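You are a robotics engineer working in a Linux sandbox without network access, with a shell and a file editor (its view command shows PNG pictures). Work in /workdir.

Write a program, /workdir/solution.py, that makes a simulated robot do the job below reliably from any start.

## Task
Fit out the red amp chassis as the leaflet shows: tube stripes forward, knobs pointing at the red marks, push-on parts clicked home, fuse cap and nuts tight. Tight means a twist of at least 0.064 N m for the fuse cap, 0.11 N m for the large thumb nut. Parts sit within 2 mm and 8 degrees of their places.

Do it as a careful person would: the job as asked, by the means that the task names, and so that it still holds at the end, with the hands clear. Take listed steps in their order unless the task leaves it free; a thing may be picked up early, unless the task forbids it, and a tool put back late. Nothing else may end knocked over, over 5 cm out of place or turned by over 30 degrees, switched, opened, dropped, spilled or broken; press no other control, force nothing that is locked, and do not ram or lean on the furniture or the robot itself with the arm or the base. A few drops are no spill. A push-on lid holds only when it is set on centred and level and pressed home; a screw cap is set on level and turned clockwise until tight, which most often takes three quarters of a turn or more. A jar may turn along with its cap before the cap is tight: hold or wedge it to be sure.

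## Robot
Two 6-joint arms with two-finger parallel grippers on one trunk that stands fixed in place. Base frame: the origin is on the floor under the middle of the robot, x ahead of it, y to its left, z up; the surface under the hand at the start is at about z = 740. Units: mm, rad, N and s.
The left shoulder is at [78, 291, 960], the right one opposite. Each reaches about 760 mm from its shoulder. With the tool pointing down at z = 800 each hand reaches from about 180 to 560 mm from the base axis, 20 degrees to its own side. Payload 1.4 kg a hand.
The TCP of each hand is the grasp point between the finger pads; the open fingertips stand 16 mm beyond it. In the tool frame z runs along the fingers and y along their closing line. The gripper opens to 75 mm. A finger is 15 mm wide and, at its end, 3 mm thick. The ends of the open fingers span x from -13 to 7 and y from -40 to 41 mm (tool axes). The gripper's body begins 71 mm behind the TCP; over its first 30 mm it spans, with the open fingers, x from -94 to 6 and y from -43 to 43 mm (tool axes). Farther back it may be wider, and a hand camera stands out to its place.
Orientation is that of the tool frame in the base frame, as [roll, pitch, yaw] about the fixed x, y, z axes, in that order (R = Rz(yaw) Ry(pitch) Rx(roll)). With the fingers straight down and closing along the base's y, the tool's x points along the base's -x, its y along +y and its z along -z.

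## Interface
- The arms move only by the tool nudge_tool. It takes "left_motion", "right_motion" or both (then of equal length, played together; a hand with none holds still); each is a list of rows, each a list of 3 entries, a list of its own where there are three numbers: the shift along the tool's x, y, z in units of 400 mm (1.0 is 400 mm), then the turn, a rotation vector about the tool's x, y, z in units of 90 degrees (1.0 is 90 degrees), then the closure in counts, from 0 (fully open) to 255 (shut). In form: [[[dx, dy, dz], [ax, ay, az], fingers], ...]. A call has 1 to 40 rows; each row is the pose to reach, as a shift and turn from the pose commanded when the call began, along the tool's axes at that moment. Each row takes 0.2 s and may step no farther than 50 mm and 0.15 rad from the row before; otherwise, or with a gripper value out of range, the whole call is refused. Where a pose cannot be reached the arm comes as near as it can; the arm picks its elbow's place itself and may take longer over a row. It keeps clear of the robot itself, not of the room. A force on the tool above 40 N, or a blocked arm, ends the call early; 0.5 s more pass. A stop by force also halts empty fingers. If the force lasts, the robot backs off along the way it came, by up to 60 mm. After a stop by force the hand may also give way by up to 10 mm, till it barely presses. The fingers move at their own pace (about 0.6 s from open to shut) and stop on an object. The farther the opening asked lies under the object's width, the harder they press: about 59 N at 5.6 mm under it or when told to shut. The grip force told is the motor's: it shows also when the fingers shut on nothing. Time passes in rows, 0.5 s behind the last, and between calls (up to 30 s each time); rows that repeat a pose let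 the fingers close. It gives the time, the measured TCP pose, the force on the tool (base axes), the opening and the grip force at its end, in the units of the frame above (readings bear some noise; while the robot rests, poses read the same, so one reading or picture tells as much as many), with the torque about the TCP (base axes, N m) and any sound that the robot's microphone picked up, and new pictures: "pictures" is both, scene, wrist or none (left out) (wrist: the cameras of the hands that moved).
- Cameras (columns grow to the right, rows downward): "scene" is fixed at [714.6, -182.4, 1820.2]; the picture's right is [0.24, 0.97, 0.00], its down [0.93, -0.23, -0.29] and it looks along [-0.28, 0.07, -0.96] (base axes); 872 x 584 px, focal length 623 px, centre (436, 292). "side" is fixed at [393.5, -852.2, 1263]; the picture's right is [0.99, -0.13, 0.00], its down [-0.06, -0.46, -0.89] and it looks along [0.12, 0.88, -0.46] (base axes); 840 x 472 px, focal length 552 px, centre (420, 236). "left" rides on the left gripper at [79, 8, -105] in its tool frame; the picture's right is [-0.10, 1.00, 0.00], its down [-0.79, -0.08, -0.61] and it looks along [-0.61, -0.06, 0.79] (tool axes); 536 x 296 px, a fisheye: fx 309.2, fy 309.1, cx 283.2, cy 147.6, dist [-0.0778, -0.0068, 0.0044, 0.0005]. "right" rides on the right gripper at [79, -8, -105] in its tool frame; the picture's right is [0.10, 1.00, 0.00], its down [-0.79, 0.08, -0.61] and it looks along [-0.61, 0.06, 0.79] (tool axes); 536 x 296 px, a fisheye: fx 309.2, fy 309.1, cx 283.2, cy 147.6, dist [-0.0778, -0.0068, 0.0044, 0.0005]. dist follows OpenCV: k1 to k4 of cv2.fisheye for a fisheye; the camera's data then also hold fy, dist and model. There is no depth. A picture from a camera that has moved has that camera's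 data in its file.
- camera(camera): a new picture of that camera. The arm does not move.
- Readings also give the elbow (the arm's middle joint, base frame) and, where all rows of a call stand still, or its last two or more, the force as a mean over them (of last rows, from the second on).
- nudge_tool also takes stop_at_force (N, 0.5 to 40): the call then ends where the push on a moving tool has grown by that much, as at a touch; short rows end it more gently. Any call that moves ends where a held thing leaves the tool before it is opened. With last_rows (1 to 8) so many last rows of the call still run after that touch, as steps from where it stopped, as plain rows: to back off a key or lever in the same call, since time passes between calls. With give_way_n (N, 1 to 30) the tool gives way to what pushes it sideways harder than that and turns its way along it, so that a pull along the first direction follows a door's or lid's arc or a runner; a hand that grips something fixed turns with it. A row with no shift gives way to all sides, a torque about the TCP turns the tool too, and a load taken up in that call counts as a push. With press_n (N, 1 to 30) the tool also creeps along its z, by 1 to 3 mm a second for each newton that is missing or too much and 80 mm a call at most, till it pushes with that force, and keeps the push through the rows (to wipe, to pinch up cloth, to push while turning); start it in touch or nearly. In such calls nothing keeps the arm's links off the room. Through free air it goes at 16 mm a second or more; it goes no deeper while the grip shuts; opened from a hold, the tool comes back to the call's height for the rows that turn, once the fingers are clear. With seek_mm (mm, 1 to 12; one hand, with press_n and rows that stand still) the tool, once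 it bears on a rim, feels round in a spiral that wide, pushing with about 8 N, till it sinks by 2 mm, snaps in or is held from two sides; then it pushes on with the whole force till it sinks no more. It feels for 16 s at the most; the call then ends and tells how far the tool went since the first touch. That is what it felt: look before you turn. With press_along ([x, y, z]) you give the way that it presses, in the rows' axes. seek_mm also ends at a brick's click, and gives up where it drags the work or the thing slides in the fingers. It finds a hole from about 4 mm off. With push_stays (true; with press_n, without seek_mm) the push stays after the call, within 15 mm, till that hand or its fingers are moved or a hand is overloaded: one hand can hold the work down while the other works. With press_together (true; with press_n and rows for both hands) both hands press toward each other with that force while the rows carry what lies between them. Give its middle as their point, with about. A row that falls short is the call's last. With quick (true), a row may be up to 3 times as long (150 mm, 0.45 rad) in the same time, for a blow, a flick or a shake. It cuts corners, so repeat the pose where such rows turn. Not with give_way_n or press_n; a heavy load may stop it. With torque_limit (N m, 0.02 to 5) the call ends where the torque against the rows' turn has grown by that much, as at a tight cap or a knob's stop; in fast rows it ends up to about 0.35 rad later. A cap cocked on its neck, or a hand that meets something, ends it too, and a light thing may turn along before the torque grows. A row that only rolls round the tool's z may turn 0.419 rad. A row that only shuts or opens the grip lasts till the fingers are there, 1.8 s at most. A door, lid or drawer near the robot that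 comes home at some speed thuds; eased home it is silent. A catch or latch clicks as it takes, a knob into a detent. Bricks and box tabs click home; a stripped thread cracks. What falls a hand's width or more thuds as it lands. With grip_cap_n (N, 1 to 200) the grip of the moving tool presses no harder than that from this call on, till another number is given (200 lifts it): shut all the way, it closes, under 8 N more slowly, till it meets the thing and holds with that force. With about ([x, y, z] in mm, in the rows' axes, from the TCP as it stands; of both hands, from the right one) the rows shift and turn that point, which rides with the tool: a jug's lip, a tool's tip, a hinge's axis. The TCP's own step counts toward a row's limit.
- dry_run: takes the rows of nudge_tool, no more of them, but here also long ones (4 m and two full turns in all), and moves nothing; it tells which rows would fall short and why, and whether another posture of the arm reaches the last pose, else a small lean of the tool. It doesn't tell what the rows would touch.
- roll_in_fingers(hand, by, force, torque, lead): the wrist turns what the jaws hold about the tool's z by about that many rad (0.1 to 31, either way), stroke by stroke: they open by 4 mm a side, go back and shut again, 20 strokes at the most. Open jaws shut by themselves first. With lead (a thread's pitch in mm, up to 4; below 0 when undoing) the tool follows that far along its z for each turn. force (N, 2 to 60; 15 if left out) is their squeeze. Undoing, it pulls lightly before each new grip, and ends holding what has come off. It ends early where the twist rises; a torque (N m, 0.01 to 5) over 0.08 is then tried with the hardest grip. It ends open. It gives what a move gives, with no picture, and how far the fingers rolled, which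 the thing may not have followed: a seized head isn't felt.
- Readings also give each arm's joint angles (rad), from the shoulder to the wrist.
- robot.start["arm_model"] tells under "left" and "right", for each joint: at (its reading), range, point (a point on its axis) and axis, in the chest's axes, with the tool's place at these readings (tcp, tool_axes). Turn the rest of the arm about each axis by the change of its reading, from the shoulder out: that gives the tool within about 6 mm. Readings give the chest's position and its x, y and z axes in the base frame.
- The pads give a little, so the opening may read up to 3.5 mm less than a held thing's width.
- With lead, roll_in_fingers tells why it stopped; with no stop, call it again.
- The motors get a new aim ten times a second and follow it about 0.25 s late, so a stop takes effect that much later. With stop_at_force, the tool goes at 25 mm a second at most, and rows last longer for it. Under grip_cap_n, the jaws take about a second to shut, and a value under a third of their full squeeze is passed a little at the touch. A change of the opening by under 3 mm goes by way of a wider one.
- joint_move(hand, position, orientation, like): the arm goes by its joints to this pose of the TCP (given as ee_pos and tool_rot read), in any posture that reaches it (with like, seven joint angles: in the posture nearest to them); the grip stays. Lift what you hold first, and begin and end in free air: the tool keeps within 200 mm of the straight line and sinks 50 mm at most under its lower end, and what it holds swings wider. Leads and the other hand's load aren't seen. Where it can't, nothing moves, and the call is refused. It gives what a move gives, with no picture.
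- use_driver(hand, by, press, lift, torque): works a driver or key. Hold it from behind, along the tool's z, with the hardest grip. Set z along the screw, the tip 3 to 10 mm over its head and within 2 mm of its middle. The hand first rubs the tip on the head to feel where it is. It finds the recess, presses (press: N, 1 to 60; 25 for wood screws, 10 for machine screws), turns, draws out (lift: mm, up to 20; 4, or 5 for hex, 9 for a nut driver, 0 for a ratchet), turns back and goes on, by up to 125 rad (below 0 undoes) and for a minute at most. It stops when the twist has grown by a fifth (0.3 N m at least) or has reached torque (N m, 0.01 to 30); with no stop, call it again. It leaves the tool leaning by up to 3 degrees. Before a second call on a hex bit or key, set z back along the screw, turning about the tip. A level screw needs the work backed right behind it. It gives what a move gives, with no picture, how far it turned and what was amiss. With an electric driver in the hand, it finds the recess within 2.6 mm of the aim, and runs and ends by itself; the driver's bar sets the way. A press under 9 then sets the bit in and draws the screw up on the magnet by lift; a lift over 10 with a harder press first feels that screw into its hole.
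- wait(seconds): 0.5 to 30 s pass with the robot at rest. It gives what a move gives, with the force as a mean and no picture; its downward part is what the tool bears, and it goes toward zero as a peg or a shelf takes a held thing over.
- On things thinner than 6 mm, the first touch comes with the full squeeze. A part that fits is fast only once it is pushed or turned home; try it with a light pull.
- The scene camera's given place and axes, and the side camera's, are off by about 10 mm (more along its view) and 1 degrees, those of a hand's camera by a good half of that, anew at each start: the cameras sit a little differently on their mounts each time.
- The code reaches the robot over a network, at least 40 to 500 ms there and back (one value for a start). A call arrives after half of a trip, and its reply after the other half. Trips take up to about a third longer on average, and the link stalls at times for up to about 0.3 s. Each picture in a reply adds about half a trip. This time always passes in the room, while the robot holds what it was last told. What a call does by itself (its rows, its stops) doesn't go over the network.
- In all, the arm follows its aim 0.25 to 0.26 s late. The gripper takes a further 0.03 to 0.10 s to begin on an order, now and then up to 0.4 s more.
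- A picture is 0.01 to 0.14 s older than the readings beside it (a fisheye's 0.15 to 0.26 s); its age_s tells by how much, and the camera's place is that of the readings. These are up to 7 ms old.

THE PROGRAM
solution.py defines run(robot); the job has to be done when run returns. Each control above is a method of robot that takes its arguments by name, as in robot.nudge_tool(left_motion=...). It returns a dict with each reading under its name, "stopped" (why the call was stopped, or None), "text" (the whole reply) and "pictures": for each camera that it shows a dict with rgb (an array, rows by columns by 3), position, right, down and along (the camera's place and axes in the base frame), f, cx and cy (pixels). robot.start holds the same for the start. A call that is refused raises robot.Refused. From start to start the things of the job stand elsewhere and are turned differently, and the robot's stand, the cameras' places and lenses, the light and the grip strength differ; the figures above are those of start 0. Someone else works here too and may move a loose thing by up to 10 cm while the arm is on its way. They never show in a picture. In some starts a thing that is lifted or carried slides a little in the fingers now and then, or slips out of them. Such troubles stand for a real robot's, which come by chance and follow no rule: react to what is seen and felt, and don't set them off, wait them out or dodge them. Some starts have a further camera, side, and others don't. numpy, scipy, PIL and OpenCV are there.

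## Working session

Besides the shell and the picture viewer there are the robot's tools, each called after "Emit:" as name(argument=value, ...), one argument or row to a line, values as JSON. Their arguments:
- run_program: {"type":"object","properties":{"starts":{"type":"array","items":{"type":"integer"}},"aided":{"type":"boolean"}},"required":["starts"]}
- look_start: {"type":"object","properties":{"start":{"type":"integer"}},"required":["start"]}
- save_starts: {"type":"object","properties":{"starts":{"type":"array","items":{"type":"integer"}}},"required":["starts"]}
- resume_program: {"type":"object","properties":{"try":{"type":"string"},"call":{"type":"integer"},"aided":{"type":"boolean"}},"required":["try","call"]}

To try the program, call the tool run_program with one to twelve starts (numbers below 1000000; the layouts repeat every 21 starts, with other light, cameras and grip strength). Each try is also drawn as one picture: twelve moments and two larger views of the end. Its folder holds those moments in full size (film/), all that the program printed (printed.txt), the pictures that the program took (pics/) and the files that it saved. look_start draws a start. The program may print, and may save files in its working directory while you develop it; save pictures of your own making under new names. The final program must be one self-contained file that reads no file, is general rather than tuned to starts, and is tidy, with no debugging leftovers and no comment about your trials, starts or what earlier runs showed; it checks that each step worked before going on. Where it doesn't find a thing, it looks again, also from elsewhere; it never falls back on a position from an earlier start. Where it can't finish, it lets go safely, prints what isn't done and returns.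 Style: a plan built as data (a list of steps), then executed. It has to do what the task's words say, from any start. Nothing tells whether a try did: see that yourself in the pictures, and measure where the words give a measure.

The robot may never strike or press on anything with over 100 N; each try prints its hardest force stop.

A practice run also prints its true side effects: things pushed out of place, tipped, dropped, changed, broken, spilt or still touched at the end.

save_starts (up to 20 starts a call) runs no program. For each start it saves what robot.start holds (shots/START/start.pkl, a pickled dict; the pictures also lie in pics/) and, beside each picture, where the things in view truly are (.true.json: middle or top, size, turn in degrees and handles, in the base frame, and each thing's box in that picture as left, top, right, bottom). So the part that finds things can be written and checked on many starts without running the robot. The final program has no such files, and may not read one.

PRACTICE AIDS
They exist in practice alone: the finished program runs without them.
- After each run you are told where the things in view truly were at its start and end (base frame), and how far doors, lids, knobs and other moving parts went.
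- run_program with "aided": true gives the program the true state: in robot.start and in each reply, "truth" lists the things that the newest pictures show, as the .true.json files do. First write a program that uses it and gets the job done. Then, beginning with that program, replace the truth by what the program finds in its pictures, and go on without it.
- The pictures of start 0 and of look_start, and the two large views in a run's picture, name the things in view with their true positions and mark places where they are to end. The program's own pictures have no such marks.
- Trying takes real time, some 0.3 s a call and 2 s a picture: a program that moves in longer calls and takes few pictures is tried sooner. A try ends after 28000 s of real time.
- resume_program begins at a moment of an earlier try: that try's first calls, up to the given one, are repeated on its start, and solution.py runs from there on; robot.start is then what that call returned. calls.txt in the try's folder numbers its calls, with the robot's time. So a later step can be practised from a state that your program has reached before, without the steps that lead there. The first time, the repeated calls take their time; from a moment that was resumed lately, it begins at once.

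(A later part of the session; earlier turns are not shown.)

```bash
cd /workdir; cat src/p7_finding.py src/p8_looking.py
```

```text
# ---------------------------------------------------------------- finding the parts

COARSE, FINE = 0, 1
WOOD_OVER_BOARD = np.float32([.54, .39, .11])
TINT_BINS = np.array([(-1.8, .15, 22), (-1.5, .05, 52), (-.5, .07, 38)])
BENCH = (-256, 256), (-544, 544)
TILE, CELL = 32, 4


def solid_corners(solid):
    x, y, z, half_x, half_y, radius, half_z = solid
    rim = radius * spokes(10)[:, :2] if radius else grid(np.linspace(-half_x, half_x, 4), np.linspace(-half_y, half_y, 4))
    return np.vstack([np.c_[rim, np.full(len(rim), way * half_z)] for way in (-1, 1)]) + (x, y, z)


def footprint(picture, bodies, margin=1, above=-np.inf):
    """The pixels that some bodies cover, or those of their solids that reach above a height."""
    mask = np.zeros(picture.rgb.shape[:2], np.uint8)
    for body in bodies:
        seen = inverse(picture.pose) @ body.pose
        for solid in body.shape.solids:
            if body.pose[Z, 3] + solid[2] + solid[6] < above:
                continue
            corners = carry(seen, solid_corners(solid))
            corners = corners[corners[:, Z] > 10]
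            if len(corners) > 2:
                cv2.fillConvexPoly(mask, cv2.convexHull(np.round(picture.project(corners)).astype(np.int32)), 1)
    return cv2.dilate(mask, np.ones((2 * margin + 1,) * 2, np.uint8)) > 0


class Scan:
    """For every pixel of a picture, how much it speaks for an edge in each of 8 directions and for each material."""

    def __init__(self, picture, world, known=()):
        self.picture = picture
        height, width = picture.rgb.shape[:2]
        rough = grid(np.arange(-1, height / 4 + 1), np.arange(-1, width / 4 + 1))[:, ::-1] * 4 + 1.5
        floor = picture.hits(rough, BOARD).reshape(-1, int(np.ceil(width / 4)) + 2, 3).astype(np.float32)
        floor = cv2.resize(floor, None, fx=4, fy=4)[4:height + 4, 4:width + 4]
        board = on_board(floor)
        wood = ~board & (np.abs(floor[..., X]) < 250) & (np.abs(floor[..., Y]) < 600)
        unknown = (picture.covered == 0) & ~footprint(picture, [world.chassis, *known], 2)
        unknown &= ~footprint(picture, [world.board], above=800)
        backdrop = footprint(picture, [world.board, *world.others])
        materials = self.material_layers(board & unknown & ~backdrop, wood & unknown & ~backdrop, board)
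        wooden = (self.tints[..., 1] > .22) & (self.tints[..., 2] > .3)
        unknown &= ~(footprint(picture, [world.board], 2) & (cv2.dilate(np.uint8(wooden), np.ones((3, 3))) > 0))
        layers = self.edge_layers(unknown) + materials
        disc = cv2.getStructuringElement(cv2.MORPH_ELLIPSE, (5, 5) if picture.fisheye else (3, 3))
        self.maps = np.zeros((2, len(layers), height, width), np.int8)
        for k, layer in enumerate(layers):
            for level, spreaded in ((COARSE, cv2.dilate(layer, disc) if k < 8 else layer), (FINE, layer)):
                chance = .12 + cv2.blur(spreaded, (21, 21)) if k < 8 else 0
                self.maps[level, k] = np.clip(spreaded - chance, -1, 1) * 100
        seam = cv2.morphologyEx(board.astype(np.uint8), cv2.MORPH_GRADIENT, disc) > 0
        self.maps[:, :, seam] = np.minimum(self.maps[:, :, seam], 10)
        self.maps *= unknown & ~footprint(picture, world.others)

    def edge_layers(self, unknown):
        across, down = (cv2.Sobel(self.picture.sharp, -1, *order) / 8 for order in ((1, 0), (0, 1)))
        xx, yy, xy = (across * across).sum(-1), (down * down).sum(-1), (across * down).sum(-1)
        strength = np.sqrt(xx + yy)
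        noise = np.percentile(strength[unknown], 30) if unknown.any() else 1
        ridge = (strength / (cv2.dilate(strength, np.ones((3, 3))) + .008 + noise)) ** 2
        doubled = np.arctan2(-2 * xy, yy - xx)
        return [(ridge * np.maximum(np.cos(doubled - np.float32(k * np.pi / 4)), 0) ** 2).astype(np.float32) for k in range(8)]

    def material_layers(self, board, wood, over_board):
        floor = np.vstack([self.picture.sharp[board], self.picture.sharp[wood] - WOOD_OVER_BOARD, tone([COLOURS["board"]])])
        red, green, blue = np.moveaxis(self.picture.sharp - np.median(floor, 0), -1, 0)
        self.tints = np.stack([(red + green + blue) / 3, red - green, green - blue], -1).astype(np.float16)
        first, step, count = TINT_BINS.T
        shape = tuple(count.astype(int))
        bins = np.ravel_multi_index(np.moveaxis(((self.tints - first) / step).astype(int), -1, 0), shape, mode="clip")
        usual = [gaussian_filter(np.bincount(bins[region], minlength=np.prod(shape)).reshape(shape) / (region.sum() + 1), .8)
                 for region in (board, ~over_board & (self.picture.covered == 0))]
        usual = np.reshape(usual, (2, -1)) + 1e-5
        centres, layers = (grid(*map(np.arange, shape)) + .5) * step + first, []
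        for mean, deviation in MATERIALS.values():
            likely = np.exp(-(((centres - mean) / deviation) ** 2).sum(-1) / 2) * np.prod(step / deviation) / 15.75
            layers.append((np.minimum(np.log(.35 + .65 * likely / usual), 2) / 2).astype(np.float32)[1 - over_board, bins])
        return layers

    def explain(self, body):
        """Let the pixels of a body count no longer."""
        self.maps[:, :, footprint(self.picture, [body])] = 0

    def score(self, kind, poses, offsets, level):
        """The evidence for a kind of part at each pose, moved by each offset."""
        picture, count = self.picture, 56 + 90 * (kind is GUARD)
        middles = carry(poses, [kind.middle])
        local = carry(inverse(picture.pose), middles[:, 0])
        centres = picture.project(local)
        scores = np.zeros((len(poses), offsets.shape[-2]), np.float32)
        near = np.flatnonzero((np.abs(centres - picture.size / 2) < picture.size / 2 + 15).all(-1) & (local[:, Z] > 40)
                              & ((length(local) < 520) | (not picture.fisheye)))
        if not len(near):
            return scores
        seen = (inverse(picture.pose) @ poses[near]).astype(np.float32)
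        points, directions, sizes, materials = kind.features(inverse(seen)[:, :3, 3])
        scale = np.minimum(picture.focal / length(local[near]), 1.6)[:, None]
        weights = np.cumsum(sizes * np.where(materials == EDGE, scale / 4, scale ** 2 / 50) + 1e-6, 1)
        rows = np.arange(len(near))[:, None]
        chosen = np.searchsorted((weights / weights[:, -1:] + rows).ravel(), (np.arange(count) + .5) / count + rows) - rows * len(materials)
        points, directions, materials = carry(seen, points[rows, chosen]), directions[rows, chosen], materials[chosen]
        pixels = picture.project(points)
        ahead = picture.project(points + directions @ np.swapaxes(seen[:, :3, :3], 1, 2)) - pixels
        layers = np.where(materials == EDGE, np.round(np.arctan2(ahead[..., 1], ahead[..., 0]) * 8 / np.pi).astype(int) % 8,
                          8 + materials)
        _, height, width = self.maps[level].shape
        index = (layers * height * width + np.round(pixels).astype(int) @ (1, width)).astype(np.int32)
        index[((pixels < 0) | (pixels > picture.size - 1)).any(-1)] = 2 ** 30
        moves = picture.pixels(middles[near] + np.broadcast_to(offsets, scores.shape + (3,))[near]) - centres[near, None]
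        moves = (np.round(moves).astype(int) @ (1, width)).astype(np.int32)
        self.maps[level, -1, -1, -1] = 0
        values = self.maps[level].take(index[:, :, None] + moves[:, None], mode="clip")
        scores[near] = values.sum(1, dtype=np.int16) * weights[:, -1:] / (100 * count)
        return scores


def total_score(scans, kind, poses, offsets=np.zeros((1, 3)), level=FINE):
    offsets = np.broadcast_to(offsets, (len(poses),) + offsets.shape[-2:])
    return np.vstack([sum(scan.score(kind, poses[k:k + 400], offsets[k:k + 400], level) for scan in scans)
                      for k in range(0, len(poses), 400)])


def upright(pose):
    return pose[..., Z, Z] > np.cos(4 * DEG)


def attitudes(kind):
    """The ways in which a part may stand or lie, with its middle at the origin."""
    poses = []
    for tilt in kind.tilts:
        if tilt % 180 == 0:
            headings, spins = [0], np.arange(0, 360, (5 if kind is GUARD else 20) if kind.block else 360)
        else:
            headings, spins = np.arange(0, 360, 15 if kind.height > 50 else 30), kind.rolls.get(tilt, [0])
        poses += [turn(Z, angle * DEG) @ turn(Y, tilt * DEG) @ turn(Z, spin * DEG) for angle in headings for spin in spins]
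    return np.array(poses) @ shift(*-kind.middle)


def bench_tiles(centre=None, radius=None):
    """The middles of the squares of the bench, or of those round a place."""
    tiles = grid(*(np.arange(low, high, TILE) + TILE / 2 for low, high in BENCH), [0])
    return tiles if centre is None else tiles[length(tiles[:, :2] - centre[:2]) < radius + TILE / 2]


def promise(scans, tiles):
    """For each material, how strongly the pictures agree on it somewhere over each square."""
    cells = tiles[:, None] + grid(*[np.arange(-14, 15, 4)] * 2, [8, 18, 30])
    cells[..., Z] += floor_under(cells)
    total = np.zeros((len(MATERIALS),) + cells.shape[:2], np.float32)
    for scan in scans:
        picture = scan.picture
        local = carry(inverse(picture.pose), cells)
        pixels = picture.project(local)
        seen = picture.shows(pixels) & (local[..., Z] > 40) & ((length(local) < 520) | (not picture.fisheye))
        columns, rows = np.round(pixels[seen]).astype(int).T
        for k, layer in enumerate(scan.maps[FINE, 8:]):
            total[k, seen] += cv2.blur(layer.astype(np.float32), (5, 5) if picture.fisheye else (3, 3))[rows, columns]
    return total.max(-1)


def polish(scans, kind, poses, rng):
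    """Better poses near the given ones, and their scores. Only long parts and toppled knobs may lean."""
    rows, tilts = np.arange(len(poses)), poses[:, Z, Z]
    level_ones = (np.abs(tilts) > .99) | (kind.height < 50 and kind is not KNOB)
    for level, swing, step in ((COARSE, 8, 2.5), (COARSE, 6, 1.5), (FINE, 4, 1.2), (FINE, 2.5, .8), (FINE, 1.5, .7)):
        turns = rng.normal(size=(len(poses), 12, 6)) * swing * DEG * (1, 1, 1, 0, 0, 0) * np.clip(60 / kind.extent, .3, 2)
        turns[:, 0] = turns[level_ones, :, :2] = 0
        middles = shift(*carry(poses, [kind.middle])[:, 0].T)[:, None]
        trials = put_down(kind, about(middles, twist(turns)) @ poses[:, None])
        offsets = grid(*[np.arange(-2, 3) * step] * 2, kind.lifts)
        scores = total_score(scans, kind, trials.reshape(-1, 4, 4), offsets, level).reshape(len(poses), 12, -1)
        scores = (scores - NEVER * (np.abs(trials[..., Z, Z] - tilts[:, None]) > .3)[..., None]).reshape(len(poses), -1)
        trial, offset = np.divmod(scores.argmax(1), len(offsets))
        poses = shift(*offsets[offset].T) @ trials[rows, trial]
    return poses, scores.max(1)


def candidates(scans, kind, tiles, rng, count):
    """The likeliest poses of a kind of part on some squares of the bench, and their scores."""
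    tiles = tiles + np.outer(floor_under(tiles), (0, 0, 1))
    ways = attitudes(kind)
    ways = shift(z=(kind.lifts[-1] if kind is GUARD else 0) - carry(ways, kind.hull)[..., Z].min(1)) @ ways
    poses = (shift(*tiles.T)[:, None] @ ways).reshape(-1, 4, 4)
    offsets = np.zeros((len(tiles), 1, 3)) + grid(*[np.arange(-TILE / 2, TILE / 2, CELL) + CELL / 2] * 2, [0])
    offsets[..., Z] = floor_under(tiles[:, None] + offsets) - tiles[:, None, Z]
    offsets = np.repeat(offsets, len(ways), 0)
    scores = total_score(scans, kind, poses, offsets, COARSE)
    poses = shift(*offsets[np.arange(len(poses)), scores.argmax(1)].T) @ poses
    scores, middles, chosen = scores.max(1), carry(poses, [kind.middle])[:, 0], []
    for _ in range(count):
        best = scores.argmax()
        chosen.append(best)
        apart = length(middles - middles[best])
        alike = (poses[:, :3, Z] @ poses[best, :3, Z] > .7) & ((poses[:, :3, X] @ poses[best, :3, X] > .5) | (not kind.block))
        scores[(apart < kind.height / 4 + 10) & alike] = -NEVER
        scores[apart < 25] *= .85
    return polish(scans, kind, poses[chosen], rng)


def find_parts(scans, wanted, tiles):
    """Explain the pictures by the wanted kinds of part, the clearest first. Gives (kind, pose, score) for each."""
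    wanted, found, rng = list(wanted), [], np.random.default_rng(0)
    for _ in range(4):
        pool, promises = {}, promise(scans, tiles)
        for kind in dict.fromkeys(wanted):
            order = np.argsort(-promises[kind.materials].max(0))[:int(4 + kind.extent // 12) * (1 + wanted.count(kind))]
            pool[kind] = candidates(scans, kind, tiles[order], rng, 4 + 3 * wanted.count(kind))
        fresh = {kind: scores.copy() for kind, (_, scores) in pool.items()}
        before = len(found)
        while pool:
            merits = {kind: scores * np.where(upright(poses), 1, .9) for kind, (poses, scores) in pool.items()}
            kind = max(merits, key=lambda kind: merits[kind].max())
            best = merits[kind].argmax()
            pose, score = pool[kind][0][best], pool[kind][1][best]
            if score < 3 or score < .5 * fresh[kind][best]:
                del pool[kind]
                continue
            found.append((kind, pose, score))
            wanted.remove(kind)
            for scan in scans:
                scan.explain(Body(kind, pose, None))
            pool = {kind: (poses, total_score(scans, kind, poses)[:, 0]) for kind, (poses, _) in pool.items() if kind in wanted}
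        if not wanted or len(found) == before:
            break
    return found


def refine(part, pictures, world):
    """Fit a resting part's pose to its edges."""
    kind, pose = part.shape, part.pose
    flat = abs(pose[Z, Z]) > .999
    axes = np.kron(np.eye(2), pose[:3, :3])
    middle = np.eye(6)
    middle[3:, :3] = np.cross(np.eye(3), kind.middle).T
    loose = spread((.2, .2, 3), (2, 2, .6)) if flat else spread((3, 3, 4), (2, 2, 1))
    part.cov = middle @ axes.T @ loose @ axes @ middle.T
    fits = []
    for picture in pictures:
        picture.assume(picture.pose, spread(.08, .3))
        fits += adjust(picture, [part], (4, 3, 2, 2), world.hidden)
    return fits


def variants(kind):
    """The poses, in a part's own frame, that its outline does not tell apart."""
    if kind is SHIELD:
        return np.array([np.eye(4), about(shift(*kind.middle), turn(Y, np.pi))])
    return turn(Z, np.arange(0, 360, 3 if kind.stripe else 360) * DEG)


def mark_places(kind, eyes):
    """Points on a tube's stripe or on a shield's hole and on both sides of it, and how squarely each eye faces them."""
    if kind is SHIELD:
        points = np.array([radius * spokes(12) + (0, 0, kind.height) for radius in (8.5, 3.5, 10)])
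        normal = np.array([0, 0, 1])
    else:
        low, high, radius = kind.stripe
        points = np.array([[(-radius * np.cos(angle), radius * np.sin(angle), z) for z in np.linspace(low + 2, high - 2, 12)]
                           for angle in np.array([-2.9, 0, 2.9]) / radius])
        normal = np.array([-1, 0, 0])
    poses = variants(kind)
    points = carry(poses[:, None], points)
    facing = (unit(eyes[..., None, :] - points[:, 1].mean(1)) * (poses[:, :3, :3] @ normal)).sum(-1)
    return points, np.clip((facing - (.3 if kind is SHIELD else .45)) / .3, 0, 1)


def mark_evidence(part, picture, world):
    """For each variant of a part's pose, the log odds that the picture gives it."""
    eye = picture.pose[:3, 3]
    points, clarity = mark_places(part.shape, carry(inverse(part.pose), [eye])[0])
    points = carry(part.pose, points.reshape(-1, 3)).reshape(points.shape)
    pixels = picture.pixels(points)
    seen = picture.shows(pixels).all(1) & (clarity > 0)[:, None]
    seen[seen] = ~world.hidden(points[:, 1][seen], eye, part)
    light = sample(picture.sharp, pixels).mean(-1) * (-1 if part.shape is SHIELD else 1)
    contrast = np.sort(np.where(seen, light[:, 1] - np.maximum(light[:, 0], light[:, 2]), np.inf), 1)
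    contrast = np.nan_to_num(contrast[np.arange(len(seen)), seen.sum(1) // 4], posinf=0)
    usual = .7 if part.shape in (POWER, RECTIFIER) else .2
    return clarity * (seen.mean(1) > .4) * np.clip(9 * contrast / usual - 3, -3, 6 + contrast / usual)
# ---------------------------------------------------------------- looking

# Views for the left arm, mirrored for the right: the place looked at, its distance, the hand's yaw and pitch.
CHASSIS_VIEWS = [((-50, 90, DECK), 320, 0, 10), ((-50, 60, DECK), 290, -70, 15), ((-50, 60, DECK), 270, -30, 30),
                 ((-40, 200, DECK), 300, 40, 10)]
BENCH_VIEWS = [((-130, 200, 760), 260, 0, -10), ((-130, 350, 760), 260, 30, -10), ((40, 390, 760), 260, 10, 18),
               ((70, 230, 760), 260, -30, 10)]
FURTHER_VIEWS = [((150, 100, 750), 280, -80, 0), ((-170, 60, 760), 260, -70, -10), ((-20, 280, 760), 240, 70, 0),
                 ((150, 330, 750), 260, 0, 20), ((-60, 420, 750), 250, -50, -10), ((-100, 250, 760), 240, -80, -10)]
VIEWS = grid((140, 170, 205, 245, 285, 330), np.arange(-150, 151, 15), np.arange(-30, 51, 10), (.12, .28))
PARK = np.array([1.3, -.1, 1.8, 1.3, 0, 0])
DRIFT = spread((0, 0, .02), (.06, .06, 0))


class Lookout:
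    """Moves the cameras and keeps the world up to date."""

    def __init__(self, robot):
        self.robot, self.world = robot, World()
        self.planner = Planner(self.world)
        self.arms = [Arm(robot, hand, self.world) for hand in SIDE]
        self.busy = None

    def go(self, arm, target):
        """Take an arm to a pose or to joint angles by a clear way, after parking the other one."""
        if self.busy not in (None, arm):
            self.park()
        self.busy = arm
        q = arm.solve(target) if target.ndim == 2 else target
        if arm.leeway(q) < 0:
            raise Trouble("out of reach")
        path = self.planner.route(arm, q)
        arm.bias = np.zeros(6)
        arm.follow(path)

    def park(self):
        if self.busy:
            self.go(self.busy, PARK * (self.busy.side, 1, 1, 1, 1, 1))
            self.busy = None

    def overview(self, first=False):
        """A picture of the scene camera, fitted to the board and the chassis."""
        world, picture = self.world, Picture(self.robot.camera(camera="scene")["pictures"]["scene"])
        if first:
            world.chassis.pose = shift(490)
            slide_roughly([picture], world.chassis, 220, 8, 8)
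            board = Body(world.board.shape, world.chassis.pose, None)
            slide_roughly([picture], board, 120, 6, 5)
            self.scene_pose = inverse(board.pose) @ picture.told
            world.chassis.pose = inverse(board.pose) @ world.chassis.pose
        picture.assume(self.scene_pose, spread(1.5, 15))
        counts = adjust(picture, [world.chassis, world.board], (8, 6, 4, 3, 2, 2), world.hidden)
        if first and any(good < .3 * count for count, good in counts):
            raise Trouble("the chassis and its board are not clear in the picture")
        self.scene_pose = picture.pose
        return picture

    def begin(self):
        """Park both arms, find the bench and the easel, and learn each arm's errors."""
        world = self.world
        for arm in self.arms:
            arm.synchronise()
            arm.follow(np.linspace(arm.aim, PARK * (arm.side, 1, 1, 1, 1, 1), 30))
        pictures = [self.overview(first=True)]
        yaw = turn(Z, heading(pictures[0].pose @ inverse(pictures[0].told)))
        world.base = world.trunk.pose = shift(*(pictures[0].pose - yaw @ pictures[0].told)[:2, 3]) @ yaw
        for arm in self.arms:
            pictures += self.tour(arm, CHASSIS_VIEWS)
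            if len(arm.sightings) < 3:
                raise Trouble(f"the {arm.hand} camera does not make out the chassis")
            if arm is self.arms[0]:
                world.easel.pose = shift(230)
                slide_roughly([pictures[0], pictures[1], pictures[-1]], world.easel, 170, 26, 7)
                world.others = [world.easel]
            pictures += self.tour(arm, BENCH_VIEWS)
        return pictures

    def tour(self, arm, views):
        """Pictures from as near to the given views as the arm gets."""
        pictures = []
        for place, distance, yaw, pitch in views:
            poses = self.viewpoints(arm, np.multiply(place, (1, arm.side, 1)))
            misfit = np.abs((VIEWS - (distance, yaw * arm.side, pitch, .12)) / (40, 25, 15, .1)).sum(1)
            self.go_to_best(arm, poses, -misfit, 25 if len(arm.sightings) > 2 else 60)
            if not arm.sightings:
                arm.find_mount()
            pictures.append(self.look(arm))
        return pictures

    def viewpoints(self, arm, place):
        """For each of VIEWS, the tool pose from which the camera sees a place, just clear of the fingers."""
        distance, yaw, pitch, lower = VIEWS.T
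        spots = carry(arm.mount, distance[:, None] * unit(np.c_[0 * lower, -lower, 1 + 0 * lower]))
        return pointing(place, yaw * DEG, pitch * DEG) @ shift(*-spots.T)

    def go_to_best(self, arm, poses, merit, room=18, penalty=None):
        """Go to the best of some poses that is within reach and has room."""
        if arm.opening < OPEN - 3 and not arm.part:
            arm.open_to(OPEN)
        arm.local = np.eye(4)
        q = arm.solve(poses)
        usable = np.flatnonzero(arm.leeway(q) > .04)
        usable = usable[self.world.solids([arm.part]).clearance(poses[usable], self.planner.balls(arm), room + 1) > room]
        merit = merit - np.abs(q - arm.aim).max(1) / 4
        usable = usable[np.argsort(-merit[usable])][:150]
        if penalty:
            usable = usable[np.argsort([penalty(poses[k]) - merit[k] for k in usable])]
        for k in usable[:6]:
            try:
                return self.go(arm, q[k])
            except Blocked:
                continue
        raise Trouble("no place to look from")

    def look(self, arm):
        """A picture from the hand's camera, whose pose is fitted to the board and the chassis."""
        world, picture = self.world, arm.picture()
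        bodies, reaches = [world.chassis, world.board], (6, 4, 3, 2, 2)
        if arm.part:
            arm.part.pose = picture.pose @ inverse(arm.mount) @ arm.held
        if len(arm.sightings) < 3:
            picture.assume(picture.pose, spread(3.5, 15))
            aim_roughly(picture, bodies, 9, 6)
            reaches = (8, *reaches)
        world.chassis.cov = world.chassis.cov + DRIFT
        before = world.chassis.pose, world.chassis.cov
        (count, good), (_, more) = adjust(picture, bodies, reaches, world.hidden)
        if count > 80 and good < .35 * count and len(arm.sightings) > 2:
            picture.assume(picture.guess, picture.guess_cov)
            world.chassis.cov = spread((1e-3, 1e-3, 2), (5, 5, 1e-2))
            slide_roughly([picture], world.chassis, 110, 20, 3)
            (count, good), (_, more) = adjust(picture, bodies, (8, *reaches), world.hidden)
        if good < .35 * count:
            world.chassis.pose, world.chassis.cov = before
        if good + more > (40 if len(arm.sightings) > 2 else 100) and (good >= .35 * count or count < 30):
            arm.learn(picture)
        else:
            picture.assume(picture.guess, picture.guess_cov)
        arm.anchor(picture)
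        return picture

    def look_closely(self, arm, part, earlier, worth=None):
        """A near picture of a part, from another side than the earlier ones."""
        middle = carry(part.pose, [part.shape.middle])[0]
        poses = self.viewpoints(arm, middle)
        eyes = (poses @ arm.mount)[:, :3, 3]
        merit = -VIEWS[:, 0] / 70 - np.maximum(part.shape.height / 2 / VIEWS[:, 0] + VIEWS[:, 3] - .44, 0) * 15
        if earlier:
            cosines = unit(eyes - middle) @ unit(np.array([picture.pose[:3, 3] for picture in earlier]) - middle).T
            merit += 3 * np.minimum(np.arccos(np.minimum(cosines.max(1), 1)), 1.1)
        if worth:
            merit += worth(eyes)
        solids, hull = self.world.solids([part]), carry(part.pose, part.shape.hull[::7])
        hull[:, Z] = np.maximum(hull[:, Z], floor_under(hull) + 2)
        self.go_to_best(arm, poses, merit, penalty=lambda pose: 6 * solids.block(hull, (pose @ arm.mount)[:3, 3]).mean())
        return self.look(arm)
```

```bash
cd /workdir; cat dev/xb.py dev/x11.py dev/de.py dev/dd.py dev/dv.py dev/t2.py dev/t5.py dev/t6.py; cat dev/x10.py
```

```text
# ---- aided experiment helpers
import os, pickle, time
np.set_printoptions(suppress=True, precision=1, linewidth=200)
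NAMES={'small pre':PREAMP,'black power':POWER,'brown rect':RECTIFIER,'tube shield':SHIELD,'pointer':KNOB,'ceramic':FUSE,'green pilot':JEWEL,'fuse cap':CAP,'large thumb':NUT,'tube guard':GUARD}
def kind_of(name): return next((v for k,v in NAMES.items() if name.startswith(k)),None)
def startno(): return int(re.search(r'start(\d+)',os.getcwd()).group(1))
class Logged:
    """robot wrapper that keeps every picture with the readings and the truth"""
    def __init__(s,robot):
        s.r=robot; s.start=robot.start; s.Refused=robot.Refused; s.log=[]; s.last=robot.start; s.tag=''; s.truth=robot.start.get('truth'); s.n=0
        s.c=np.r_[[t for t in s.truth if t['name']=='tube guard'][0]['centre'][:2],0]+(167,0,0) if s.truth and any(t['name']=='tube guard' for t in s.truth) else np.zeros(3)
    def __getattr__(s,name):
        def call(**k):
            r=getattr(s.r,name)(**k); s.n+=1
            if name=='camera':
                pic=dict(r['pictures'][k['camera']]); s.truth=r.get('truth'); s.log.append(dict(cam=k['camera'],tag=s.tag,pic=pic,n=s.n,c=s.c,read={a:b for a,b in s.last.items() if a not in('pictures','text','truth','arm_model')},truth=s.truth))
            elif name!='dry_run': s.last=r
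            return r
        return call
    def save(s): pickle.dump(s.log,open('log.pkl','wb'))
_look,_overview,_mount=Lookout.look,Lookout.overview,Arm.find_mount
def look(s,arm,*a,**k):
    p=_look(s,arm,*a,**k); p.i=len(s.robot.log)-1
    s.robot.log[-1].update(M=p.pose,cov=p.cov,mount=arm.mount,held=arm.held,kind=arm.part and arm.part.shape.name,chassis=s.world.chassis.pose,easel=s.world.easel.pose,base=s.world.base,errors=arm.errors,
        parts=[(b.shape.name,b.pose,b.fitted) for b in s.world.parts]); return p
def overview(s,*a,**k):
    p=_overview(s,*a,**k); p.i=len(s.robot.log)-1; s.robot.log[-1].update(M=p.pose,cov=p.cov,chassis=s.world.chassis.pose); return p
Lookout.look,Lookout.overview=look,overview
def tpose(t,c):
    k=kind_of(t['name']); return shift(*(np.array(t['centre'])-c))@turn(Z,(t['yaw']+90)*DEG)@turn(Y,t['tilt']*DEG*(t['tilt']>4))@shift(z=-k.height/2)
def run(robot):
    R=Logged(robot); L=Lookout(R); w=L.world; t0=time.process_time()
    try:
        R.tag='survey'; L.begin(); T={}
        for e in R.log:
            for t in e['truth']:
                if kind_of(t['name']): T[t['name'],tuple(t['centre'])]=t
        w.parts=[Part(kind_of(t['name']),tpose(t,R.c),spread(1,1)) for t in T.values()]
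        for arm in L.arms[::-1]:
            for part in w.parts:
                if part.pose[1,3]*arm.side>0 or (part.shape is GUARD and arm.side<0):
                    R.tag='close '+part.shape.name; P=[]
                    for _ in range(3 if part.shape.stripe else 2):
                        try: P.append(L.look_closely(arm,part,P)); R.log[-1].update(target=carry(part.pose,[part.shape.middle])[0])
                        except Trouble as e: print('T',part.shape.name,e)
            R.tag='further'; L.tour(arm,FURTHER_VIEWS)
    except Trouble as e: print('TROUBLE',e)
    finally: R.save(); print('cpu %.0f'%(time.process_time()-t0),[len(a.sightings) for a in L.arms],w.easel.pose[:2,3])
from dd import *
RUNS=sorted(glob.glob('/workdir/runs/01[123]_start*'),key=lambda r:int(r.split('start')[1])%21); RUNS={int(r.split('start')[1])%21:r.split('/')[-1] for r in RUNS}
def load2(run):
    P=load(RUNS.get(run,run)); P=[p for p in P if 'M' in p.e]
    for p in P:
        p.pose=p.e['M']; p.assume(p.pose,p.e['cov'])
        if p.fisheye: cover(p)
    w=World(); w.c=P[0].e['c']; e=[p.e for p in P if 'easel' in p.e][-1]; w.chassis.pose=e['chassis']; w.easel.pose=e['easel']; w.others=[w.easel]; w.base=w.trunk.pose=e['base']
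    if not w.c.any(): w.c=np.r_[[t for p in P for t in p.e['truth'] if t['name']=='tube guard'][0]['centre'][:2],0]+(167,0,0)
    return w,P
from dv import *
NAMES={'small pre':PREAMP,'black power':POWER,'brown rect':RECTIFIER,'tube shield':SHIELD,'pointer':KNOB,'ceramic':FUSE,'green pilot':JEWEL,'fuse cap':CAP,'large thumb':NUT,'tube guard':GUARD}
def kind_of(name): return next((v for k,v in NAMES.items() if name.startswith(k)),None)
def load(run):
    L=pickle.load(open(f'/workdir/runs/{run}/log.pkl','rb')); out=[]
    for i,e in enumerate(L):
        p=Picture(e['pic']); p.e=e; p.i=i; p.tag=e['tag']
        if 'M' in e: p.assume(e['M'],POSTURE_ERROR)
        out.append(p)
    return out
def alltruth(pics):
    T={}
    for p in pics:
        for t in p.e['truth']:
            if kind_of(t['name']) and not any(n==t['name'] and length(np.subtract(c,t['centre']))<5 for n,c in T): T[t['name'],tuple(t['centre'])]=t
    return list(T.values())
def patch(p,point,mm=70,px=280,label='',gain=1.3,dots=None):
    u=p.pixels(point); k=px/(mm*p.focal/length(point-p.pose[:3,3])); f=-1 if p.fisheye else 1
    A=np.array([[f*k,0,px/2-f*k*u[0]],[0,f*k,px/2-f*k*u[1]]])
    im=cv2.warpAffine(np.clip(p.rgb[:,:,::-1]*gain,0,255).astype(np.uint8),A,(px,px),flags=cv2.INTER_CUBIC)
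    if dots is not None:
        for x in dots@A[:,:2].T+A[:,2]:
            if np.abs(x).max()<5000: cv2.circle(im,(int(x[0]*16),int(x[1]*16)),13,(0,255,0),-1,cv2.LINE_AA,4)
    cv2.putText(im,label,(2,11),0,.4,(0,255,255),1); return im
def world_of(P,standing=True):
    w=World(); e=next(p.e for p in P if 'c' in p.e); c=e['c']; w.c=c; w.base=w.trunk.pose=shift(*-c)
    t=next(t for p in P for t in p.e['truth'] if t['name']=='amp chassis'); w.chassis.pose=shift(*(np.r_[t['centre'][:2],0]-c))@turn(Z,(t['yaw']+90)*DEG); w.chassis.cov=spread((1e-3,1e-3,.3),(.5,.5,1e-2))
    for t in alltruth(P):
        k=kind_of(t['name'])
        if standing and t['tilt']<3:
            pose=shift(*np.array(t['centre'])-c)@turn(Z,(t['yaw']+90)*DEG)@shift(-2*(k is KNOB),0,-k.height/2+.5*(k.height%2))
            w.parts.append(Part(k,pose,spread((.01,.01,.5),(.4,.4,.3))))
    return w
def cover(p):
    if not p.fisheye: return
    a=Arm.__new__(Arm); a.hand=p.e['cam']; a.reading=p.e['read']; a.errors=np.zeros(15); a.finger_mount=p.e['mount']; a.cover_fingers(p)
    p.read=backward(shift(*-SHOULDER[a.hand])@p.told@inverse(CAMERA[a.hand]))
import os; os.environ['OPENBLAS_NUM_THREADS']='1'
import sys,pickle,time,glob; sys.path.insert(0,'/workdir/tools')
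from core import *
from truth import things
np.set_printoptions(suppress=True,precision=2,linewidth=200)
def draw(p,bodies,s=3,hidden=None,crop=None,flip=True,label='',gain=1.):
    im=cv2.resize(np.clip(p.rgb[:,:,::-1]*gain,0,255).astype(np.uint8),None,fx=s,fy=s,interpolation=cv2.INTER_CUBIC)
    for b in bodies:
        seen=inverse(p.pose)@b.pose; S=b.shape.outline(inverse(seen)[:3,3]); u,n,k=p.trace(S,seen); ok=p.shows(u)&(k>.1)
        if hidden: ok&=~hidden(carry(b.pose,S[:,:3]),p.pose[:3,3],b)
        for x in (u[ok]+.5)*s-.5: cv2.circle(im,(int(x[0]*16),int(x[1]*16)),14,(0,255,0),-1,cv2.LINE_AA,4)
    if crop is not None:
        x,y,w,h=[int(v*s) for v in crop]; im=cv2.copyMakeBorder(im,h+500,h+500,w+500,w+500,0); x=int(np.clip(x,-490,im.shape[1]-2*w-510)); y=int(np.clip(y,-490,im.shape[0]-2*h-510)); im=im[y+500+h//2:y+500+h//2+h,x+500+w//2:x+500+w//2+w]
    if flip and p.fisheye: im=im[::-1,::-1]
    im=np.ascontiguousarray(im); cv2.putText(im,str(label),(3,12),0,.45,(0,255,255),1); return im
def sheet(ims,cols,out='a'):
    h=max(i.shape[0] for i in ims); w=max(i.shape[1] for i in ims); M=np.zeros((-(-len(ims)//cols)*h,cols*w,3),np.uint8)
    for k,i in enumerate(ims): M[k//cols*h:k//cols*h+i.shape[0],k%cols*w:k%cols*w+i.shape[1]]=i
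    cv2.imwrite(f'/workdir/v/{out}.png',M)
from de import *
ALL=[PREAMP]*2+[SHIELD]*2+[POWER]*2+[RECTIFIER]+[KNOB]*3+[JEWEL,CAP,NUT,NUT,GUARD,FUSE,DISH]
def report(found,T,c):
    s=''; used=set()
    for k,pose,sc in found:
        if k is DISH: s+=f' dish:{sc:.0f}'+('' if min(length(pose[:2,3]-x) for x in ((95,-414),(219,-326)))<8 else f'[BAD {pose[:2,3].round()}]'); continue
        m=carry(pose,[k.middle+(2*(k is KNOB),0,0)])[0]; C=[t for t in T if kind_of(t['name']) is k]
        if not C: s+=f' {k.name[:4]}:{sc:.0f}?'; continue
        t=min(C,key=lambda t:length(np.array(t['centre'])-c-m)); d=m-(np.array(t['centre'])-c)
        if k is NUT and len(C)==1 and length(d)>18 and sc>15: s+=f' nut2:{sc:.0f}'; continue
        tilt=np.arccos(pose[2,2].clip(-1,1))/DEG; bad=length(d)>4.5 or abs(tilt-t['tilt'])>12 or (k is KNOB and t['tilt']<3 and abs(wrapped(heading(pose)-(t['yaw']+90)*DEG))>.3)
        s+=f" {k.name.split()[-1 if k in(CAP,NUT) else 0][:4]}:{sc:.0f}"+(f"[BAD d{d.round()} t{tilt:.0f}/{t['tilt']}]" if bad else "")
    miss=list(ALL)
    for k,_,_ in found: miss.remove(k)
    return s+(' MISSING '+' '.join(k.name for k in miss) if miss else '')
def one(n):
    w,P=load2(n); P=[p for p in P if p.tag=='survey']; T=alltruth(P); t0=time.process_time(); S=[Scan(p,w) for p in P]
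    F=find_parts(S,ALL,bench_tiles()); pickle.dump([(k.name,p,s) for k,p,s in F],open(f'/tmp/found{n}.pkl','wb')); return f'{n} %.0fs'%(time.process_time()-t0)+report(F,T,w.c)
if __name__=='__main__':
    from multiprocessing import Pool
    for r in Pool(2).imap(one,[int(a) for a in sys.argv[1:]] or range(21)): print(r,flush=True)
from t2 import *
KN={k.name:k for k in ALL}
def one(n):
    w,P=load2(n); F=[Part(KN[k],p,None) for k,p,s in pickle.load(open(f'/tmp/found{n}.pkl','rb')) if s>12 or k=='fuse']; G={}; out=[]; ims=[]
    for p in P:
        if p.tag.startswith('close'): G.setdefault(tuple(p.e['target']),[]).append(p)
    for c,Q in G.items():
        k=KN[Q[0].tag[6:]]; c=np.array(c); C=[t for p in Q for t in p.e['truth'] if kind_of(t['name']) is k and length(np.array(t['centre'])-w.c-c)<25]
        if not C or max(length(np.array(t['centre'])-C[0]['centre']) for t in C)>2: continue
        t=C[0]; mid=lambda b: carry(b.pose,[b.shape.middle])[0]
        near=[b for b in F if length(mid(b)-c)<45]; w.parts=[b for b in F if b not in near and not (b.shape is GUARD and length(b.pose[:2,3]-(-167,0))>15)]
        if k is not GUARD and not any(b.shape is GUARD for b in w.parts): w.parts.append(Part(GUARD,shift(-167,0,761),None))
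        wanted=[b.shape for b in near]; wanted+=[k]*(k not in wanted); t0=time.process_time()
        S=[Scan(p,w,w.parts) for p in Q[:2]]; R=[r for r in find_parts(S,wanted,bench_tiles(c,40)) if r[0] is k]
        if not R: out.append((n,k.name,0,None,t)); continue
        _,pose,sc=min(R,key=lambda r:length(carry(r[1],[k.middle])[0]-c)); part=Part(k,pose,None); w.parts.append(part); true=np.array(t['centre'])-w.c
        m=lambda: carry(part.pose,[k.middle+(2*(k is KNOB),0,0)])[0]; d0=m()-true; fits=refine(part,Q[:2],w); d=m()-true; odds=None
        if k.stripe or k is SHIELD: odds=np.array([mark_evidence(part,p,w) for p in Q])
        out.append((n,k.name,sc,dict(d0=d0,d=d,pose=part.pose,fits=fits,odds=odds,i=[p.i for p in Q],cams=[p.pose for p in Q],time=time.process_time()-t0),t))
    return out
if __name__=='__main__':
    from multiprocessing import Pool
    R=sum(Pool(2).map(one,range(21),1),[]); pickle.dump(R,open('/tmp/close.pkl','wb'))
from t5 import *
R=pickle.load(open('/tmp/close.pkl','rb'))
for name,k in KN.items():
    X_=[r for r in R if r[1]==name and r[3]]; print('==',name,len(X_),'missed',[r[0] for r in R if r[1]==name and not r[3]])
    if not X_: continue
    ok=[r for r in X_ if length(r[3]['d'])<4]; D=np.array([r[3]['d'] for r in ok]); D0=np.array([r[3]['d0'] for r in ok])
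    print('  score',np.percentile([r[2] for r in X_],[0,10,50]).round(),'d0',D0.mean(0),D0.std(0),'d',D.mean(0),D.std(0),'fit',np.percentile([sum(g for _,g in r[3]['fits'])/(1+sum(c for c,_ in r[3]['fits'])) for r in X_],[0,10,50]),'t%.1f'%np.mean([r[3]['time'] for r in X_]))
    s=''
    for n,_,sc,e,t in X_:
        pose=e['pose']; tilt=np.arccos(pose[2,2].clip(-1,1))/DEG; dy=wrapped(heading(pose)-(t['yaw']+90)*DEG)/DEG
        if length(e['d'])>2.5 or abs(tilt-t['tilt'])>5 or (k is KNOB and t['tilt']<3 and abs(dy)>5): print(f"  BAD {n}.{e['i'][0]} sc{sc:.0f} d{e['d']} t{tilt:.0f}/{t['tilt']} dy{dy:.0f}")
        if e['odds'] is not None:
            o=e['odds'].sum(0); b=o.argmax()
            if k is SHIELD: s+=f" {n}:{o.round()}" if t['tilt']>3 or o[0]<o[1]+4 else ''
            elif t['tilt']<3: s+=f" {o[b]:.0f}/{wrapped((dy+3*b)*DEG)/DEG:.0f}"+(f"({n}.{e['i'][0]})" if o[b]>1 and abs(wrapped((dy+3*b)*DEG))>.12 else '')
            else: s+=f" L{o[b]:.0f}"
    if s: print('  marks',s)
def seat(L,arm,part,goal,top,lift=None):
    lift=lift or top+14; goal=L.bring(arm,part,goal,lift); H=goal@inverse(arm.held); up=lambda z: shift(z=z)@H
    arm.settle(up(lift)); L.snap(arm,'hover',anchor=True); arm.settle(up(top+3)); arm.slide(up(top-4),speed=3)
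    arm.send(arm.solve(np.concatenate([spiral(5),[np.eye(4)]])@up(top-4))); arm.slide(up(min(-2,top-4)),speed=3); return goal
def done(L,arm,part):
    L.release(arm,L.width); part.fitted=True; t=L.show(arm,part,'released')
    if t: part.pose=L.tpose(t)
def span(L,arm,part,goal):
    A=np.arange(-12,13)*15*DEG; c=L.planner.pose_costs(arm,goal@turn(Z,A)@inverse(arm.held),L.width,[part],5)<5.5
    lo=hi=12
    while lo>0 and c[lo-1]: lo-=1
    while hi<24 and c[hi+1]: hi+=1
    return A[lo],A[hi]
def tstate(L,arm,part,tag):
    L.robot.tag=tag; arm.picture(); t=L.true(part); r=arm.reading
    lag=untwist(inverse(arm.pose())@arm.pose_at(arm.aim))[2]/DEG
    print(tag,'z%.1f'%(arm.pose()@arm.held)[2,3],'true',t and (t['centre'][2],int(t['yaw']),t['tilt']),'lag%.1f'%lag,'T%.2f'%r[arm.hand+'_wrist_torque'][2],'f%.0f'%r[arm.hand+'_finger_force'],*arm.sounds); arm.sounds.clear()
def strokes(L,arm,part,goal,grips):
    lo,hi=span(L,arm,part,goal); print('span',int(lo/DEG),int(hi/DEG)); lo=max(lo,min(hi-120*DEG,-15*DEG)); hi=min(hi,lo+120*DEG); now=0
    for g in grips:
        z=(arm.pose()@arm.held)[2,3]-goal[2,3]; P=lambda a,dz: arm.solve(goal@shift(z=z+dz)@turn(Z,a)@inverse(arm.held))
        if now: 
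            arm.open_to(L.width+8); arm.send(P(np.linspace(now,hi,int((hi-now)/.13)+2),0)); arm.send(P(hi,0)+SHAKE_DECAY[:,None]*SHAKE*.7); now=hi
            z=(arm.pose()@arm.held)[2,3]-goal[2,3]
        arm.shut(g); A=np.linspace(now,lo,int((now-lo)/.12)+2); Q=P(A,-.5); arm.send(Q,np.array([arm.pressing(q,goal[:3,3],3) for q in Q])); now=lo; tstate(L,arm,part,' g%d'%g)
def rolled(L,arm,part,goal,torques):
    lo,hi=span(L,arm,part,goal); print('span',int(lo/DEG),int(hi/DEG)); mid=(lo+hi)/2; M=arm.pose()
    Q=arm.solve(goal@shift(z=(M@arm.held)[2,3]-goal[2,3])@turn(Z,np.linspace(0,-20*DEG,4))@inverse(arm.held)); arm.send(Q,arm.pressing(Q[-1],goal[:3,3],3)); tstate(L,arm,part,' pre')
    for T in torques:
        r=L.robot.roll_in_fingers(hand=arm.hand,by=6,force=15,torque=T,lead=1); arm.reading=r
        print([l for l in r['text'].split('\n') if not re.match('left|right|chest|time',l)]); tstate(L,arm,part,' roll %g'%T)
    arm.synchronise()
def tour(L):
    w=L.world
    for a in L.arms.values(): a.synchronise()
    for a in L.arms.values(): L.park(a)
    L.robot.tag='scene'; L.robot.camera(camera='scene'); L.robot.log[-1].update(c=L.c)
    rng=np.random.default_rng(startno())
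    for h,arm in L.arms.items():
        L.calib(arm); k=arm.side
        for t,d,y,pi in [((-130,200),260,0,-10),((-130,350),260,30,-10),((40,240),260,-20,18),((40,390),260,10,18)]:
            try: L.go(arm,look_from(arm,(t[0],t[1]*k,760),d,y*k,pi)); L.snap(arm,'survey')
            except Trouble as e: print('survey',t,e)
        for part in [p for p in w.parts if p.pose[1,3]*k>0]:
            c=carry(part.pose,[(0,0,part.shape.height/2)])[0]; n=0
            for _ in range(60):
                M=look_from(arm,c,rng.uniform(150,200),rng.uniform(-110,110),rng.uniform(-15,35))
                if arm.leeway(arm.solve(M))<.05 or w.solids().clearance(M[None],hand_balls(75,75))[0]<20: continue
                try: L.go(arm,M)
                except Trouble as e: continue
                L.snap(arm,'look '+part.shape.name); n+=1
                if n==2: break
        L.park(arm)
def run(robot):
    L=Lab(robot); n=startno()//21; at=lambda x,y,z: L.world.chassis.pose@shift(x,y,z)
    arm=L.arms['left' if n==8 else 'right']
    try:
        if n in(1,10,11): return tour(L)
        L.begin(arm.hand)
        if n in(2,3):
            part=L.nearest(FUSE,arm); seat(L,arm,part,at(-68,-136,805),19); done(L,arm,part)
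            part=L.nearest(CAP,arm); goal=seat(L,arm,part,at(-68,-136,819),18); tstate(L,arm,part,'on')
            strokes(L,arm,part,goal,[10]*9+[15,20,30,45,60]) if n==2 else rolled(L,arm,part,goal,[.075,.075,.1,.15,.3])
            done(L,arm,part)
        if n in(4,5):
            part=L.nearest(GUARD,arm); seat(L,arm,part,at(-10,-52.5,914.5),9.5); done(L,arm,part)
            part=L.nearest(NUT,arm); goal=seat(L,arm,part,at(-10,-153,927),6); tstate(L,arm,part,'on')
            strokes(L,arm,part,goal,[10]*12+[15,20,30,45,60]) if n==4 else rolled(L,arm,part,goal,[.075,.075,.13,.2,.4])
            done(L,arm,part)
        if n==6:
            part=L.nearest(JEWEL,arm); goal=seat(L,arm,part,at(-68,-76,810),6); tstate(L,arm,part,'on'); M=goal@inverse(arm.held); done(L,arm,part)
            arm.shut(20); M=shift(z=827.5+16-M[2,3])@M; arm.slide(shift(z=15)@M); arm.settle(shift(z=4)@M); arm.slide(shift(z=-1)@M,speed=2)
            for F in (2,4,8,12,16,22):
                arm.send([arm.aim]*2,arm.pressing(arm.aim,goal[:3,3],F)); L.info(arm,' F%d'%F)
            arm.slide(shift(z=30)@M); arm.open_to(40); L.show(arm,part,'after')
        if n==7:
            part=min((p for p in L.world.parts if p.shape is RECTIFIER),key=id); goal=seat(L,arm,part,at(-10,-103,806.5),15.5); L.show(arm,part,'in',False)
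            for F in (4,8,12):
                arm.send([arm.aim]*2,arm.pressing(arm.aim,goal[:3,3],F)); L.info(arm,' F%d'%F)
            arm.send([arm.solve(arm.pose())]*2); done(L,arm,part)
        if n==8:
            part=L.nearest(PREAMP,arm); goal=seat(L,arm,part,at(-10,138,810.5)@turn(Z,35*DEG),9); tstate(L,arm,part,'on')
            for a in (0,-8,-14,-18,-22,-26,-30,-35,-45,-55):
                q=arm.solve(goal@turn(Z,a*DEG)@inverse(arm.held)); arm.send([q]*3,arm.pressing(q,goal[:3,3],5)); tstate(L,arm,part,' a%d'%a)
            q=arm.solve(goal@turn(Z,-35*DEG)@inverse(arm.held))
            for F in (0,-3,-6,-10):
                arm.send([q]*3,arm.pressing(q,goal[:3,3],F)); tstate(L,arm,part,' F%d'%F)
            arm.send([q]*3,arm.pressing(q,goal[:3,3],5)); tstate(L,arm,part,' again'); done(L,arm,part)
    except Trouble as e: print('TROUBLE',e)
    finally: L.save()
```

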